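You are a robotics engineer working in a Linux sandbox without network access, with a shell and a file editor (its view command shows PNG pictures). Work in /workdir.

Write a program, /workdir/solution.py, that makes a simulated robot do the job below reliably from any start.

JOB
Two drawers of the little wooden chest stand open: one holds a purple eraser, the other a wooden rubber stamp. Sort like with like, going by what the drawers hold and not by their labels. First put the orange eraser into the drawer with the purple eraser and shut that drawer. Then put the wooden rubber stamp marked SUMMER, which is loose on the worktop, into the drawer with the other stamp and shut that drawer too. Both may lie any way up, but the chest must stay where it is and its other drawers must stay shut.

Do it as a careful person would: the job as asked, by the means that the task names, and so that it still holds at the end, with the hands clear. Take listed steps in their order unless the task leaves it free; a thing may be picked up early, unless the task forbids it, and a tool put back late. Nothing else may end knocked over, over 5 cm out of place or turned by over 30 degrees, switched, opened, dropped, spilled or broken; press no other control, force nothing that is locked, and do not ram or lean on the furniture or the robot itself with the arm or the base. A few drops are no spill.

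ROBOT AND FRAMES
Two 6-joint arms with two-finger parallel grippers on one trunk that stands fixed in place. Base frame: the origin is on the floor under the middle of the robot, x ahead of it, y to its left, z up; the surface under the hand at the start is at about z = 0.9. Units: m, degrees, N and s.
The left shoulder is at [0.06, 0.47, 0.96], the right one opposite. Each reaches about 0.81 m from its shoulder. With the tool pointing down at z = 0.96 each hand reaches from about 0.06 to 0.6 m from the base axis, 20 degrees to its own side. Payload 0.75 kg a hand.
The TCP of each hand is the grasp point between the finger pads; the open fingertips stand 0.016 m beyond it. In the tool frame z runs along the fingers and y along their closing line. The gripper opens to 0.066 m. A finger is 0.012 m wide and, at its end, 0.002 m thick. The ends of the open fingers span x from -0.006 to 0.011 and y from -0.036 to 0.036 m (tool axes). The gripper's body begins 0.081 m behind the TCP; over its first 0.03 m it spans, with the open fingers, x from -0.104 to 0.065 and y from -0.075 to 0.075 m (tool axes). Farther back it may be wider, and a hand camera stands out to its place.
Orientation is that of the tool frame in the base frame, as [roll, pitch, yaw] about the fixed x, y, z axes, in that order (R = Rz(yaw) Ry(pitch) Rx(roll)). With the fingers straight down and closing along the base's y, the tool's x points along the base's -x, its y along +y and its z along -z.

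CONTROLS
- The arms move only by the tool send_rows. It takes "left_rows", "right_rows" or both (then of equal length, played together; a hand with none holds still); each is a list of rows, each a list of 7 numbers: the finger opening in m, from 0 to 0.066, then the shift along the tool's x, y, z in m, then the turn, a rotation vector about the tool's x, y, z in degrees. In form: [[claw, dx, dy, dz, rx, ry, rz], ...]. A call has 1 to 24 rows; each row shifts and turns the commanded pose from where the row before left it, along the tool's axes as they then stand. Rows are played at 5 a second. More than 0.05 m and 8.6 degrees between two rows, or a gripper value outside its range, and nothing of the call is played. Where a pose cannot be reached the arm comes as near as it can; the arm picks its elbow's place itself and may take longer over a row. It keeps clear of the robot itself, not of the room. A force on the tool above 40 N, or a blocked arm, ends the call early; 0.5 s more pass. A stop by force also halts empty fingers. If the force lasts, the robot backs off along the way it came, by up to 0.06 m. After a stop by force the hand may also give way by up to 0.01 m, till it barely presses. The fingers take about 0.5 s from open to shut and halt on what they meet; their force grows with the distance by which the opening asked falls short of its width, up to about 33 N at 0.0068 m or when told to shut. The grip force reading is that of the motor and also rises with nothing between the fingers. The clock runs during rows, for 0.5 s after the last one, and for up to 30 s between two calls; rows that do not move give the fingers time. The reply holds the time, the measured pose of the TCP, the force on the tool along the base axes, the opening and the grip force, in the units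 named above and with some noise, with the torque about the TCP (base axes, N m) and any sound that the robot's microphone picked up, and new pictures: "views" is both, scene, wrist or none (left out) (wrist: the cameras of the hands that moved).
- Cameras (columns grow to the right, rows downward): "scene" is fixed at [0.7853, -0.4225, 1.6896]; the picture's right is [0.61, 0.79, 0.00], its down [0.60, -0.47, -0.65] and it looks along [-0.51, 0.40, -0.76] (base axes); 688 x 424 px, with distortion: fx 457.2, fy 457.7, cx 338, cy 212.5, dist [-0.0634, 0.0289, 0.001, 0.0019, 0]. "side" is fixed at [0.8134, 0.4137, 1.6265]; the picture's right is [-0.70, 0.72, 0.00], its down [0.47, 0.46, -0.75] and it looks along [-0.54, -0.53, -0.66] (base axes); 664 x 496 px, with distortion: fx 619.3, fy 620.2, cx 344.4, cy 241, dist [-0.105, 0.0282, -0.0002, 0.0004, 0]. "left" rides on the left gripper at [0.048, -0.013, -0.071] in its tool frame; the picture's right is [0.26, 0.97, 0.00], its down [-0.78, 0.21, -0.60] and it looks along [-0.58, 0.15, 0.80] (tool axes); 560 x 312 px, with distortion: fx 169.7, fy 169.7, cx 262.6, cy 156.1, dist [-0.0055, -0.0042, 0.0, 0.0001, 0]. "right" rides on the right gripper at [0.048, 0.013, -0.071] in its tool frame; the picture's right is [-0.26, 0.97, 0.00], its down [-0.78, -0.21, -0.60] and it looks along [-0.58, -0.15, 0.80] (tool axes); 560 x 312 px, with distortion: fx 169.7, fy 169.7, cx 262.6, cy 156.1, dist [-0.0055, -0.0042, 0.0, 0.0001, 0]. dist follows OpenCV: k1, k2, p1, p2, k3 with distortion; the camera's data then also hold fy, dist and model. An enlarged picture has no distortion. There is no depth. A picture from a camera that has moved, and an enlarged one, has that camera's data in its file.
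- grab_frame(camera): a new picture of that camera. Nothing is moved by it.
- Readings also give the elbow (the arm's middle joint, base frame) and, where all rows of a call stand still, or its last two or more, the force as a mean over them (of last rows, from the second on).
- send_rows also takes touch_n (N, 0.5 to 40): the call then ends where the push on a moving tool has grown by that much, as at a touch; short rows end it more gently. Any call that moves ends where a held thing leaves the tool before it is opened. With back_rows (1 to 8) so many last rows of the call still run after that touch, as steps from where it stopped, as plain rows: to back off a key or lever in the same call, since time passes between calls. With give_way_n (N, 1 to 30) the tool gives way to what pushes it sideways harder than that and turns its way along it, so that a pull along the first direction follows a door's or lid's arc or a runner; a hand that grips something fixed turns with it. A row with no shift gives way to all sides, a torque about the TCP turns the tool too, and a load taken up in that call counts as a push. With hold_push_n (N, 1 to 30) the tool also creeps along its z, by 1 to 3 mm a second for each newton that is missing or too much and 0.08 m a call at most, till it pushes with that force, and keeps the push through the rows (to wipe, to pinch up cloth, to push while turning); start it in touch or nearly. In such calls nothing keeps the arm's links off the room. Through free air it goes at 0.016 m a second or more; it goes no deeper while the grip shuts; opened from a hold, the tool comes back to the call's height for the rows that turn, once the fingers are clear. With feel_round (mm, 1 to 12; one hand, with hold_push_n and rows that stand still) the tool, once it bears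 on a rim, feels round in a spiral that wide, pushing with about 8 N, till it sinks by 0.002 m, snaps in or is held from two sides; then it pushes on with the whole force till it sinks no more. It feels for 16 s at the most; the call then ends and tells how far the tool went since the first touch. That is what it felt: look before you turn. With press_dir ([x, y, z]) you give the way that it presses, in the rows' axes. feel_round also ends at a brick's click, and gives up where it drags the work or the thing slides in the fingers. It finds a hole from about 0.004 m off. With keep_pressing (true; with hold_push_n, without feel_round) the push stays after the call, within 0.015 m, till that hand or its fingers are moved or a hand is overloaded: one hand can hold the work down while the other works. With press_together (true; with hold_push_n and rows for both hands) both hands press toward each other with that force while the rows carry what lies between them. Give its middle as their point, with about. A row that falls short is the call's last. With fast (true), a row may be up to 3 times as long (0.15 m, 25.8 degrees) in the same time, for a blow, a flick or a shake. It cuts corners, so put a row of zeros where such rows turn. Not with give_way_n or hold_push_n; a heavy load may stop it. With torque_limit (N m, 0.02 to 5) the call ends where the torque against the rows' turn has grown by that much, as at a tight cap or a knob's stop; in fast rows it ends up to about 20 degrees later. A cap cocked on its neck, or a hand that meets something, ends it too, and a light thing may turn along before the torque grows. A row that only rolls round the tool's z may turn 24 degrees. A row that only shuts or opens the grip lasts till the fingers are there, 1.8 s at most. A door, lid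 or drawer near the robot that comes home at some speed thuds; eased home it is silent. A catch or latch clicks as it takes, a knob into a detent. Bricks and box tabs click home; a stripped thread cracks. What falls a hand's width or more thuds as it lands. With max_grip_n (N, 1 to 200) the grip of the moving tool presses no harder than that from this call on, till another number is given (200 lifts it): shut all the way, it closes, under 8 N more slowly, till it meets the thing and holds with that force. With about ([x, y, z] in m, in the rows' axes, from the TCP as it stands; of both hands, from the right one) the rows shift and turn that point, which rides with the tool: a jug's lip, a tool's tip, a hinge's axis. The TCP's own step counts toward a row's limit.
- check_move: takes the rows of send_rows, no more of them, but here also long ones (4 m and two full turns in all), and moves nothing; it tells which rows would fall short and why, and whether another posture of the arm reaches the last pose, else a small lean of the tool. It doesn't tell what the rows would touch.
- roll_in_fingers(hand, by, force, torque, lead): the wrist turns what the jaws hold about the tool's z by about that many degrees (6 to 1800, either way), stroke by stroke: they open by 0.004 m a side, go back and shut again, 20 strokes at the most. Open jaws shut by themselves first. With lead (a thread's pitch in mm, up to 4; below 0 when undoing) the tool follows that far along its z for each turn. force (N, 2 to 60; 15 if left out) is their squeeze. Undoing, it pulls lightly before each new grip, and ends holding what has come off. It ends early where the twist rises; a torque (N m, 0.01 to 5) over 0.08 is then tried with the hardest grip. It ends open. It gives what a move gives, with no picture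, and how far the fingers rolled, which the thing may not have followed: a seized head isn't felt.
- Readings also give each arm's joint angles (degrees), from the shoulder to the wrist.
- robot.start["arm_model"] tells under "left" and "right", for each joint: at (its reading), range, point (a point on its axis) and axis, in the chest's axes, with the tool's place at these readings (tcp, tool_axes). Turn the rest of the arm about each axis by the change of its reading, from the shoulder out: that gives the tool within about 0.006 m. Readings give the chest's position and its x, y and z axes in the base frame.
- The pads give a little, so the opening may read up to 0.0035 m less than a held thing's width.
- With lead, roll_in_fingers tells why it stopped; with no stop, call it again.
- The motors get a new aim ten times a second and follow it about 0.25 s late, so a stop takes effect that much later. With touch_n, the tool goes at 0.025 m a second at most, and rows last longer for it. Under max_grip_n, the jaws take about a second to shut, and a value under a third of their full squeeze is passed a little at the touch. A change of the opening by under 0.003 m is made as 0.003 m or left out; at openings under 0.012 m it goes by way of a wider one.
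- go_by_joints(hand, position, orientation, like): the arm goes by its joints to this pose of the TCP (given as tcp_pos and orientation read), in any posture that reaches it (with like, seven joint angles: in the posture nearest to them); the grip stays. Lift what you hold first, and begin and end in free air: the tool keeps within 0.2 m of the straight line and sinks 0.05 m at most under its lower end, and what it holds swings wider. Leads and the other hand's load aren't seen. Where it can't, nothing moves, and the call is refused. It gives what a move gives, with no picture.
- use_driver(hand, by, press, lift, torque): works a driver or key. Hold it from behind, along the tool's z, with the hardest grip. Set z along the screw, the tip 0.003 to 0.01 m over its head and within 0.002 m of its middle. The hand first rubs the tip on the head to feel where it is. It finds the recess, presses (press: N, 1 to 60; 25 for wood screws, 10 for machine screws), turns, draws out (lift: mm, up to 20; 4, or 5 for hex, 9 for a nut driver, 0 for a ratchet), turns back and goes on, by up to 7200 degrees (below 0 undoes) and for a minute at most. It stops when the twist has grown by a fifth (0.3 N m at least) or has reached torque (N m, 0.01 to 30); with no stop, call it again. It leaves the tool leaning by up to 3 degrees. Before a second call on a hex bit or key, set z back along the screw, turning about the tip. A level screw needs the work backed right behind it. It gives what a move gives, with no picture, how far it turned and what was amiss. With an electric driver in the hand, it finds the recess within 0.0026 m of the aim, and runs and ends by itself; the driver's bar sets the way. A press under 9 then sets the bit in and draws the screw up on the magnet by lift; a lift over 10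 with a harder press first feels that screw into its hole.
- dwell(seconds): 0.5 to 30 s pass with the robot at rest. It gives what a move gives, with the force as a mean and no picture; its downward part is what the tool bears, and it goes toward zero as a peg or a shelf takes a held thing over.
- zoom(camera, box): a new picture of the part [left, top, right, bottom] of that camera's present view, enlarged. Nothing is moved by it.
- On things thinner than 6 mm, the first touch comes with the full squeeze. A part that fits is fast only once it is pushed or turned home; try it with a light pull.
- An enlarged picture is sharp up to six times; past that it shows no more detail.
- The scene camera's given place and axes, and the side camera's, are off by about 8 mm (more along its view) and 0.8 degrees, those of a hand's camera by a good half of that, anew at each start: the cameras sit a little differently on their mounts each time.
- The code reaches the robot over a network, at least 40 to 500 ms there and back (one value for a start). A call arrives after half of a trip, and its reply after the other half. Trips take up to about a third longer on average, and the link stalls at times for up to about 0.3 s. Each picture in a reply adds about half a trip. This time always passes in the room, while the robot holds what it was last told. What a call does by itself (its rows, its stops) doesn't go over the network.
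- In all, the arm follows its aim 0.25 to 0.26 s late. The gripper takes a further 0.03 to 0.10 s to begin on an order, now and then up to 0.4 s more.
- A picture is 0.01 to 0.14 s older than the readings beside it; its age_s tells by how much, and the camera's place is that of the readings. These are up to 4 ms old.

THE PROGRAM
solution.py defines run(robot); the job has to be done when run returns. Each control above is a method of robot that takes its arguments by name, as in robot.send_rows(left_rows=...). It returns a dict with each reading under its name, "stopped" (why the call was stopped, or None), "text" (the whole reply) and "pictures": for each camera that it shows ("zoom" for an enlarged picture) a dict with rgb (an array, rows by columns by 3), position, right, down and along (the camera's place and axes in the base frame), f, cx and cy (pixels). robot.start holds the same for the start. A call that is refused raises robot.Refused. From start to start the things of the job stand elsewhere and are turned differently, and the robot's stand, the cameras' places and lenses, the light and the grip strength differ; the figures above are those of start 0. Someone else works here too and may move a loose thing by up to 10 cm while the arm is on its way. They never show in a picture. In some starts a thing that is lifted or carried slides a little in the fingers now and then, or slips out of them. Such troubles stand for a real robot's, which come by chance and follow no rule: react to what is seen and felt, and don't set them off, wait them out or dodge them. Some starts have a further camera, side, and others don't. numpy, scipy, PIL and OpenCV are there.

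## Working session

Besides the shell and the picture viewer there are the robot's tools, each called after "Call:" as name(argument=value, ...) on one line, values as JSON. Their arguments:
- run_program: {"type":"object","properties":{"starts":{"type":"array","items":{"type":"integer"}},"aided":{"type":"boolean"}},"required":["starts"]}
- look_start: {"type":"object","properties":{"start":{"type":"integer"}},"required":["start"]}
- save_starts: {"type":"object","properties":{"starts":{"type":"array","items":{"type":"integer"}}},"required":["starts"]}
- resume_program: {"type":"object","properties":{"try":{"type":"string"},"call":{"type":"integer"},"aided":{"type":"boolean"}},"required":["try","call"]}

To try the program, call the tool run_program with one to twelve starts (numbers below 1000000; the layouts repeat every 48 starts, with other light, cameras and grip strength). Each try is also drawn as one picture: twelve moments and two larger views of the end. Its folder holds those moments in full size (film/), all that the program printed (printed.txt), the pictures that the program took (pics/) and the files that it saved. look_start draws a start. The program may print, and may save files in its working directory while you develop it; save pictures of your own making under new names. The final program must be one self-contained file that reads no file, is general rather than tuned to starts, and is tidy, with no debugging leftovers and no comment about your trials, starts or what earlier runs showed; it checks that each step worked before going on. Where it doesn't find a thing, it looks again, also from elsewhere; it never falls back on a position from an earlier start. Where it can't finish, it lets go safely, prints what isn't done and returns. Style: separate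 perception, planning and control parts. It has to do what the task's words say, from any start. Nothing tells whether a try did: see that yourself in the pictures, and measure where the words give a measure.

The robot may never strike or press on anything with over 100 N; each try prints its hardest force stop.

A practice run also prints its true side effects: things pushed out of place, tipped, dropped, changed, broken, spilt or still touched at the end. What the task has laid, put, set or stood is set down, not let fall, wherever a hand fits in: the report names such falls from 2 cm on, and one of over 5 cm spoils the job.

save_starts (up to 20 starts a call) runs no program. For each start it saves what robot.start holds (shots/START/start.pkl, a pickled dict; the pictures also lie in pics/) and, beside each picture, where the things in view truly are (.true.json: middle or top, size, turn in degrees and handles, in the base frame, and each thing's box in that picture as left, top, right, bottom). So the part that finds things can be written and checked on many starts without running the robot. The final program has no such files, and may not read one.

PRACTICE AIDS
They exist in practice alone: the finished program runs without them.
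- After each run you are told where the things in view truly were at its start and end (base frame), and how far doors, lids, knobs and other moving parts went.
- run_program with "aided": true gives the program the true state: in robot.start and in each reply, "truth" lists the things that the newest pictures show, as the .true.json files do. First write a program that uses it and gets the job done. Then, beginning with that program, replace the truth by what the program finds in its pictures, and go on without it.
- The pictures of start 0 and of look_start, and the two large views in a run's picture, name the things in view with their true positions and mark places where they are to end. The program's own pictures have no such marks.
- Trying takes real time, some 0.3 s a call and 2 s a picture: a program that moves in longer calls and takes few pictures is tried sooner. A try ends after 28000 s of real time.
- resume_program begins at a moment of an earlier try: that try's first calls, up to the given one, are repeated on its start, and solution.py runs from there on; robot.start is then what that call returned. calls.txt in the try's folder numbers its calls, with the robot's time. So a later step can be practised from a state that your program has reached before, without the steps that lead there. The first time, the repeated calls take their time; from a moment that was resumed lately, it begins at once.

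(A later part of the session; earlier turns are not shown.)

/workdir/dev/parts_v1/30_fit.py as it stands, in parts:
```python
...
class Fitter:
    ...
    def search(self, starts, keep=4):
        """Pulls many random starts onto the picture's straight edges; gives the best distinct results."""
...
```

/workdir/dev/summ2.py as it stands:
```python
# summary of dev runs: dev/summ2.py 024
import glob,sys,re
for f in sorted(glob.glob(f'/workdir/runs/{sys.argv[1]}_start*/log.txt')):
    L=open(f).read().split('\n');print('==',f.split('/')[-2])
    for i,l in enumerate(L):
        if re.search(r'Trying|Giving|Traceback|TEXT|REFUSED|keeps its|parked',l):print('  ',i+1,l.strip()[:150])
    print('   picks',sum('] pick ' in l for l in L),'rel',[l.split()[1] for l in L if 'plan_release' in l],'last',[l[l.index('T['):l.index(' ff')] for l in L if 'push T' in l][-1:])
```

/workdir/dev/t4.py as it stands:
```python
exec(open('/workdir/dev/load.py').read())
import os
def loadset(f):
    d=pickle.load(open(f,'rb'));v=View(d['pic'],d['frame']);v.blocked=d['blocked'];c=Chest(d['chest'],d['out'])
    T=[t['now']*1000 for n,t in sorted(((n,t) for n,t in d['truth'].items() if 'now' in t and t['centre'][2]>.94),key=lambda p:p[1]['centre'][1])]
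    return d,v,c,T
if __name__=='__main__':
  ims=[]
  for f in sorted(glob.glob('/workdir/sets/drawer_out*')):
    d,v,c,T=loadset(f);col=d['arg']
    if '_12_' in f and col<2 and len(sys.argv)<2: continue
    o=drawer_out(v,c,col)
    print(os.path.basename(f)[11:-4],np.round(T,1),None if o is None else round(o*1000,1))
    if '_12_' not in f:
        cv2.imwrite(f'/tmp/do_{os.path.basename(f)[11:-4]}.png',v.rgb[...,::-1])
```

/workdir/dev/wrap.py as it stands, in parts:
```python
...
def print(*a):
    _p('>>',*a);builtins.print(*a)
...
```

```bash
cd /workdir; cat > dev/bends.py <<'EOF'
import glob,re,sys,numpy as np
for f in sorted(glob.glob(f'/workdir/runs/{sys.argv[1]}*/log.txt')):
    L=open(f).read().split('\n');out=[];cur=None;mx=0;other=99
    for l in L:
        m=re.match(r'\[\d+\] (\w+)',l)
        if m:
            cur=m.group(1)
            if cur in('lower','let_go'):out.append([cur[:3]])
        m=re.search(r'line e\[(.*?)\] F\[(.*?)\].* b(\d+)',l)
        if m:
            F=np.linalg.norm([float(x) for x in m.group(2).split()]);b=int(m.group(3));mx=max(mx,F)
            if cur in('lower','let_go'):out[-1].append(b)
            else:other=min(other,b)
    print(f.split('/')[-2],out,'other',other,'Fmax',round(mx))
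EOF
python dev/bends.py 036; python dev/summ2.py 036; n=$(grep -n "\] shut 1" runs/036_start558/log.txt | head -1 | cut -d: -f1); sed -n "$n,\$p" runs/036_start558/log.txt | grep "push T\|drawer_out\|Trying" | cut -c1-150 | sed 's/  */ /g'; head -22 runs/036_start558/log.txt | cut -c1-170
```

```text
036_start540 [['low', 39, 38, 39, 38, 42, 45], ['let', 37, 38], ['low', 32, 32, 36, 36, 39, 40, 40, 40], ['let', 32, 32]] other 74 Fmax 35
036_start558 [['low', 36, 36, 40, 41, 40, 41, 45, 45, 45, 45], ['let', 36, 37], ['low', 33, 34, 33, 33, 32, 33, 34, 38, 38, 38, 41], ['let', 32, 35]] other 70 Fmax 34
036_start559 [['low', 35, 31, 30, 36, 39, 45, 45], ['let', 34, 34], ['let', 30], ['low', 32, 31, 31, 32, 36, 36, 36, 36, 40, 40, 40, 39, 40], ['let', 31, 32]] other 38 Fmax 33
036_start561 [['low', 49, 48, 49, 49, 48, 48, 52, 56], ['let', 50, 49], ['let', 31], ['low', 33, 33, 37, 36, 37, 40], ['let', 33, 33]] other 40 Fmax 36
== 036_start540
   picks 2 rel ['4.5', '1.3'] last ['T[0.0, 0.1] ch[603.   0. 952.] y-90 t0']
== 036_start558
   12 >> Trying again: what the drawers hold doesn't show well.
   197 >> Trying again: the drawer isn't shut.
   picks 2 rel ['4.4', '3.1'] last ['T[0.1, -0.0] ch[602.  49. 952.] y-89 t0']
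== 036_start559
   picks 3 rel ['4.5', '2.2'] last ['T[0.0, 0.1] ch[602. -49. 952.] y-90 t0']
== 036_start561
   picks 3 rel ['3.7', '3.1'] last ['T[0.1, 0.0] ch[602. -50. 952.] y-91 t0']
 [139] drawer_out -> 0.0685 T[0, 75, 0] chest[0.602, 0.051, 0.952]
 [145] push T[0.1, 75.0] ch[600. 51. 952.] y-90 t0 ff [-2.1 -1.3 1.5] e [0.2 0.2 0. ] F [-3.4 15.5 -2.2] w12.9
 [147] push T[0.1, 54.4] ch[600. 50. 952.] y-89 t0 ff [ 3.5 -0. -6.1] e [ 1.3 -0.4 0.2] F [-10.7 10.2 5.7] w12.9
 [149] push T[0.1, 32.8] ch[601. 50. 952.] y-89 t0 ff [ 3.5 0. -8. ] e [ 2. -0.8 0.5] F [-9.9 11.2 7.5] w12.9
 [151] push T[0.1, 10.6] ch[601. 50. 952.] y-89 t0 ff [ 3.5 0. -12. ] e [ 3.6 -0.6 0.8] F [-10.9 10.3 9.5] w12.9
 [153] push T[0.1, 2.4] ch[601. 50. 952.] y-89 t0 ff [ 3.5 0. -12. ] e [ 3.6 -0.6 0.9] F [-9.7 11.7 9.6] w12.9
 [155] push T[0.1, -0.0] ch[601. 50. 952.] y-89 t0 ff [ 3.5 0. -12. ] e [ 4.4 -0.8 1. ] F [-11.4 12.8 9.3] w12.9
 [157] push T[0.1, 0.3] ch[601. 50. 952.] y-89 t0 ff [2.7 0. 0. ] e [ 2.3 -1. 1.3] F [-7.2 10. 0.5] w12.9
 [159] push T[0.1, 3.5] ch[601. 51. 952.] y-89 t0 ff [-2.5 0.5 1.5] e [-0.1 -1.2 1.5] F [ 14.3 -17.4 -3.8] w12.9
 [165] drawer_out -> 0.0030 T[0, 4, 0] chest[0.6, 0.051, 0.952]
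>> Trying again: the drawer isn't shut.
 [169] drawer_out -> 0.0030 T[0, 4, 0] chest[0.6, 0.051, 0.952]
 [175] push T[0.1, -0.0] ch[602. 50. 952.] y-89 t0 ff [ 3.5 0. -12. ] e [ 0.7 -1.1 -0.5] F [-15.3 11.7 10.9] w12.9
 [177] push T[0.1, -0.0] ch[602. 49. 952.] y-89 t0 ff [2.7 0. 0. ] e [-0.4 -1.5 0. ] F [-8. 9. 1.3] w12.9
 [183] drawer_out -> 0 T[0, 0, 0] chest[0.602, 0.049, 0.952]
[3] find_mount -> True
[7] find_mount -> True
  [10] find_chest scene f1 mk 0.50 sh 0.87 n 396 su 1.3 corr [-1.5  3.2 -2.5] 0.9 -> chest [539.4  50.6 900. ] rpy[ 0.  0. -0.] out [75. 75.  0.]
[10] inspect 
  [12] register left f2 mk 0.50 sh 0.57 n 245 su 1.7 corr [-3.4  7.6 -2.1] 3.9 -> True
  [12] drawer_out   -> 0.0750 T[75, 75, 0] chest[0.6, 0.05, 0.952]
  [12] drawer_out   -> 0.0748 T[75, 75, 0] chest[0.6, 0.05, 0.952]
  [12] drawer_out   -> 0.0005 T[75, 75, 0] chest[0.6, 0.05, 0.952]
  [13] register left f3 mk 0.50 sh 0.55 n 191 su 0.6 corr [ 0.1 -0.1 -0.2] 0.1 -> True
  [13] find_in_drawer  f4 mk 0.93 sh 0.56 n 90 su 0.6 -> [533.8 -27.1 964.1] rpy[  0.  -0. -90.] ERR [-0.6  0.3  0.1] yaw0 T(0)
  [13] find_in_drawer  f5 mk 0.70 sh 0.40 n 65 su 1.1 -> None
>> Trying again: what the drawers hold doesn't show well.
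[14] inspect 
  [16] register left f6 mk 0.50 sh 0.60 n 205 su 0.2 corr [-0.3  1.1  0.8] 0.2 -> True
  [16] drawer_out   -> 0.0750 T[75, 75, 0] chest[0.6, 0.05, 0.952]
  [16] drawer_out   -> None T[75, 75, 0] chest[0.6, 0.05, 0.952]
  [16] drawer_out   -> None T[75, 75, 0] chest[0.6, 0.05, 0.952]
  [17] register left f7 mk 0.50 sh 0.62 n 205 su 0.9 corr [-0.2 -0.2  0.3] 0.1 -> True
  [17] find_in_drawer  f8 mk 0.93 sh 0.54 n 72 su 2.0 -> [534.  -27.5 963.9] rpy[  0.  -0. -90.] ERR [-0.4 -0.1 -0.1] yaw0 T(0)
  [17] find_in_drawer  f9 mk 0.76 sh 0.52 n 74 su 0.5 -> [534.8  51.1 971.1] rpy[-0. -0. 90.] ERR [0.3 0.5 0.1] yaw-0 T(0)
  [19] register scene f10 mk 0.50 sh 0.87 n 393 su 0.1 corr [-0.1  0.1 -0. ] 0.0 -> True
  [20] register side f11 mk 0.50 sh 0.75 n 380 su 1.6 corr [-8.6  7.6  1.3] 0.6 -> True
```

```bash
cd /workdir && sed -n '/^def label_out/,/^def follow_chest/p' parts/40_search.py; sed -n '/^def drawer_out/,/^$/p' parts/40_search.py | head -0; python - <<'EOF'
import glob,re
n=0
for f in sorted(glob.glob('/workdir/runs/0[23]*/log.txt')):
    col=None
    for l in open(f):
        m=re.match(r'\[\d+\] shut (\d)( \d)?',l)
        if m:col=int((m.group(2) or m.group(1)))
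        if 'glance' in l:col=None
        m=re.search(r'drawer_out +-> (\S+) T\[(.*?)\]',l)
        if m and col is not None and m.group(1)!='None':
            T=[int(x) for x in m.group(2).split(',')];n+=1
            if len(T)==3 and abs(float(m.group(1))*1000-T[col])>1.05:print(f.split('/')[-2],l.strip()[:80])
print(n)
EOF
grep -n "\[13[5-9]\]" runs/036_start558/log.txt | cut -c1-160; cat dev/t5.py | head -30
```

```text
def label_out(view, chest, column, drop, farthest):
    """How far before the chest a drawer's label shows, which is paler than the wood round it; and how clearly."""
    outs = np.arange(-4 * MM, farthest, 0.25 * MM)
    ys = Chest.COLUMNS[column] + np.linspace(-0.9, 0.9, 21) * Chest.LABEL_HALF
    zs = Chest.LABEL_Z[:, None] - drop + np.array([[-0.8, 0.8], [0.8, -0.8]]) * MM
    points = np.stack(np.broadcast_arrays(-outs[:, None, None, None], ys, zs[..., None]), -1)
    pixels = view.project(carry(chest.frame, points.reshape(-1, 3))).reshape(len(outs), 2, 2, len(ys), 2)
    outside, inside = np.moveaxis(view.between_pixels(view.warmth(), pixels), 2, 0)
    shown = view.free(pixels).all(2)
    contrasts = (np.clip(10 * (outside - inside), -1, 1) * shown).sum(2) / (shown.sum(2) + 4)
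    clearness = np.sqrt(np.maximum(contrasts, 0).prod(1))
    return outs[np.argmax(clearness)], clearness.max()


def drawer_out(view, chest, column):
    """How far a top drawer stands out, if possible as against the shut one below it; or None if it doesn't show."""
    out, clearness = label_out(view, chest, column, 0, Chest.TRAVEL + 6 * MM)
    zero, zero_clearness = label_out(view, chest, column, Chest.ROW_PITCH, 4 * MM)
    return max(out - zero * (zero_clearness > 0.5), 0) if clearness > 0.35 else None


def follow_chest(camera, view, chest, column):
020_start141 [140] drawer_out   -> 0.0138 T[15, 75, 0] chest[0.606, -0.045, 0.952]
020_start141 [296] drawer_out   -> 0.0140 T[14, 75, 0] chest[0.662, 0.023, 0.952]
020_start141 [313] drawer_out   -> 0.0140 T[14, 75, 0] chest[0.668, 0.028, 0.952]
020_start163 [164] drawer_out   -> 0.0203 T[25, 75, 0] chest[0.605, -0.096, 0.952]
020_start163 [179] drawer_out   -> 0.0200 T[25, 75, 0] chest[0.609, -0.093, 0.952]
020_start163 [284] drawer_out   -> 0.0205 T[25, 75, 0] chest[0.644, -0.066, 0.952]
020_start163 [301] drawer_out   -> 0.0203 T[25, 75, 0] chest[0.648, -0.063, 0.952]
020_start163 [317] drawer_out   -> 0.0200 T[25, 75, 0] chest[0.653, -0.059, 0.952]
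024_start243 [157] drawer_out   -> 0.0735 T[1, 75, 0] chest[0.65, 0.1, 0.952]
024_start257 [94] drawer_out   -> 0.0008 T[2, 75, 0] chest[0.65, -0.051, 0.952]
025_start331 [144] drawer_out   -> 0.0738 T[0, 75, 0] chest[0.651, -0.1, 0.952]
026_start292 [165] drawer_out   -> 0.0710 T[0, 75, 0] chest[0.605, 0.053, 0.952]
026_start299 [100] drawer_out   -> 0 T[0, 75, 0] chest[0.603, 0.052, 0.952]
026_start299 [183] drawer_out   -> 0.0745 T[0, 75, 0] chest[0.603, 0.052, 0.952]
029_start310 [172] drawer_out   -> 0.0685 T[0, 75, 0] chest[0.602, -0.05, 0.952]
036_start558 [139] drawer_out   -> 0.0685 T[0, 75, 0] chest[0.602, 0.051, 0.952]
171
153:  [136] register left f60 mk 0.50 sh 0.55 n 111 su 0.9 corr [0.9 0.8 2.9] 0.9 -> True
154:  [136] find_in_drawer  f61 mk 0.97 sh 0.82 n 155 su 2.4 -> [503.5  48.4 971.2] rpy[  6.  -1. -89.] ERR [ 1.3 -0.1  0.2] yaw0 T(0)
156:[136] shut 1
157:  [138] register left f62 mk 0.50 sh 0.66 n 116 su 0.7 corr [-0.6 -0.3  1.6] 0.8 -> True
158:  [138] follow_chest left  -> True [539.1  51.5 900. ] rpy[ 0.  0. -1.]
159:  [139] register left f63 mk 0.50 sh 0.57 n 68 su 1.1 corr [ 1.2 -0.2  1.3] 0.3 -> True
160:  [139] follow_chest left  -> True [537.1  52.6 900. ] rpy[ 0.  0. -1.]
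161:  [139] drawer_out   -> 0.0685 T[0, 75, 0] chest[0.602, 0.051, 0.952]
exec(open('/workdir/dev/t4.py').read().split("if __name__")[0])
E=[]
for f in sorted(glob.glob('/workdir/sets/drawer_out*')):
    d,v,c,T=loadset(f);col=d['arg']
    o=drawer_out(v,c,col);a=label_out(v,c,col,0,.081)
    E.append((os.path.basename(f)[11:-4],T[col],None if o is None else round(o*1000,2),round(a[1],2)))
print([e for e in E if e[2] is None or abs(e[1]-e[2])>.55 or e[3]<.42]);print(len(E),min(e[3] for e in E))
```

```bash
cd /workdir && cat dev/build.sh && dev/build.sh && grep -c "dev wrapper" solution.py; wc -l solution.py; python -c "import ast;ast.parse(open('solution.py').read())"; ls parts; diff <(cat dev/final_v3.py) solution.py | head -150
```

```text
#!/bin/bash
cd /workdir; cat parts/*.py > solution.py; [ "$1" = dev ] && cat dev/wrap.py >> solution.py; python -m py_compile solution.py
0
2288 solution.py
10_geometry.py
20_models.py
25_kinematics.py
30_fit.py
35_cameras.py
40_search.py
50_planning.py
60_control.py
70_job.py
1346c1346
<     GAP, HEADROOM = 4 * MM, 14 * MM
---
>     GAP, HEADROOM = 4 * MM, 13 * MM
1368,1370c1368,1376
<     def tool(self, row, height, grip):
<         """The pose of the tool that holds the thing this high over its place."""
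<         return shift(z=height) @ self.chest.frame @ self.poses(row[None])[0] @ grip
---
>     def tool(self, kinematics, row, height, grip):
>         """The pose of the tool that holds the thing this high over its place.
> 
>         In the headroom it keeps nearer to the shoulder, since a stretched arm reads its friction as a great force.
>         """
>         frames = self.poses(row[None])
>         inward = unit((kinematics.shoulder - self.chest.frame[:3, 3]) * [1, 1, 0])
>         spare = np.clip(height - self.rise(frames)[0] + self.HEADROOM, 0, self.HEADROOM)
>         return pose(height * UP + 0.6 * spare * inward) @ self.chest.frame @ frames[0] @ grip
1385,1386c1391,1392
<         """How far the thing has to rise from each pose in the chest's frame to clear the chest."""
<         return Chest.BODY[1, 2] + self.HEADROOM + Thing.ROUNDING - carry(frames, self.core)[..., 2].min(1)
---
>         """How far the thing has to rise from each pose in the chest's frame to clear the chest, with headroom."""
>         return Chest.BODY[1, 2] + MM + self.HEADROOM + Thing.ROUNDING - carry(frames, self.core)[..., 2].min(1)
1753a1760
>         self.released = None                           # the pose in which a thing was let go in a drawer, till checked
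2101c2108,2112
<         over_rim = rise - 13 * MM
---
>         over_rim = rise - berth.HEADROOM
> 
>         def tool(height):
>             return berth.tool(arm.kinematics, row, height, hold.grip)
> 
2104c2115
<             arm.line(berth.tool(row, height, hold.grip), step)
---
>             arm.line(tool(height), step)
2111,2112c2122,2123
<             arm.settle(berth.tool(row, height, hold.grip), within)
<             if arm.miss(berth.tool(row, height, hold.grip)) > 4 * MM:
---
>             arm.settle(tool(height), within)
>             if arm.miss(tool(height)) > 4 * MM:
2114a2126
>         self.way_back = [tool(rise), shift(z=over_rim) @ arm.tool]
2128c2140
<                 self.travel(arm, shift(-0.08) @ berth.tool(row, rise + 0.01, hold.grip))
---
>                 self.travel(arm, shift(-0.08) @ berth.tool(arm.kinematics, row, rise + 0.01, hold.grip))
2136c2148
<                 del self.way_back[0]
---
>                 self.released = hold.frame
2147c2159,2160
<         guesses = release_guesses(thing, self.places.pop(thing))
---
>         guesses, self.released = release_guesses(thing, self.released), None
>         self.places.pop(thing, None)
2170a2184
>             if self.released is not None:
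```

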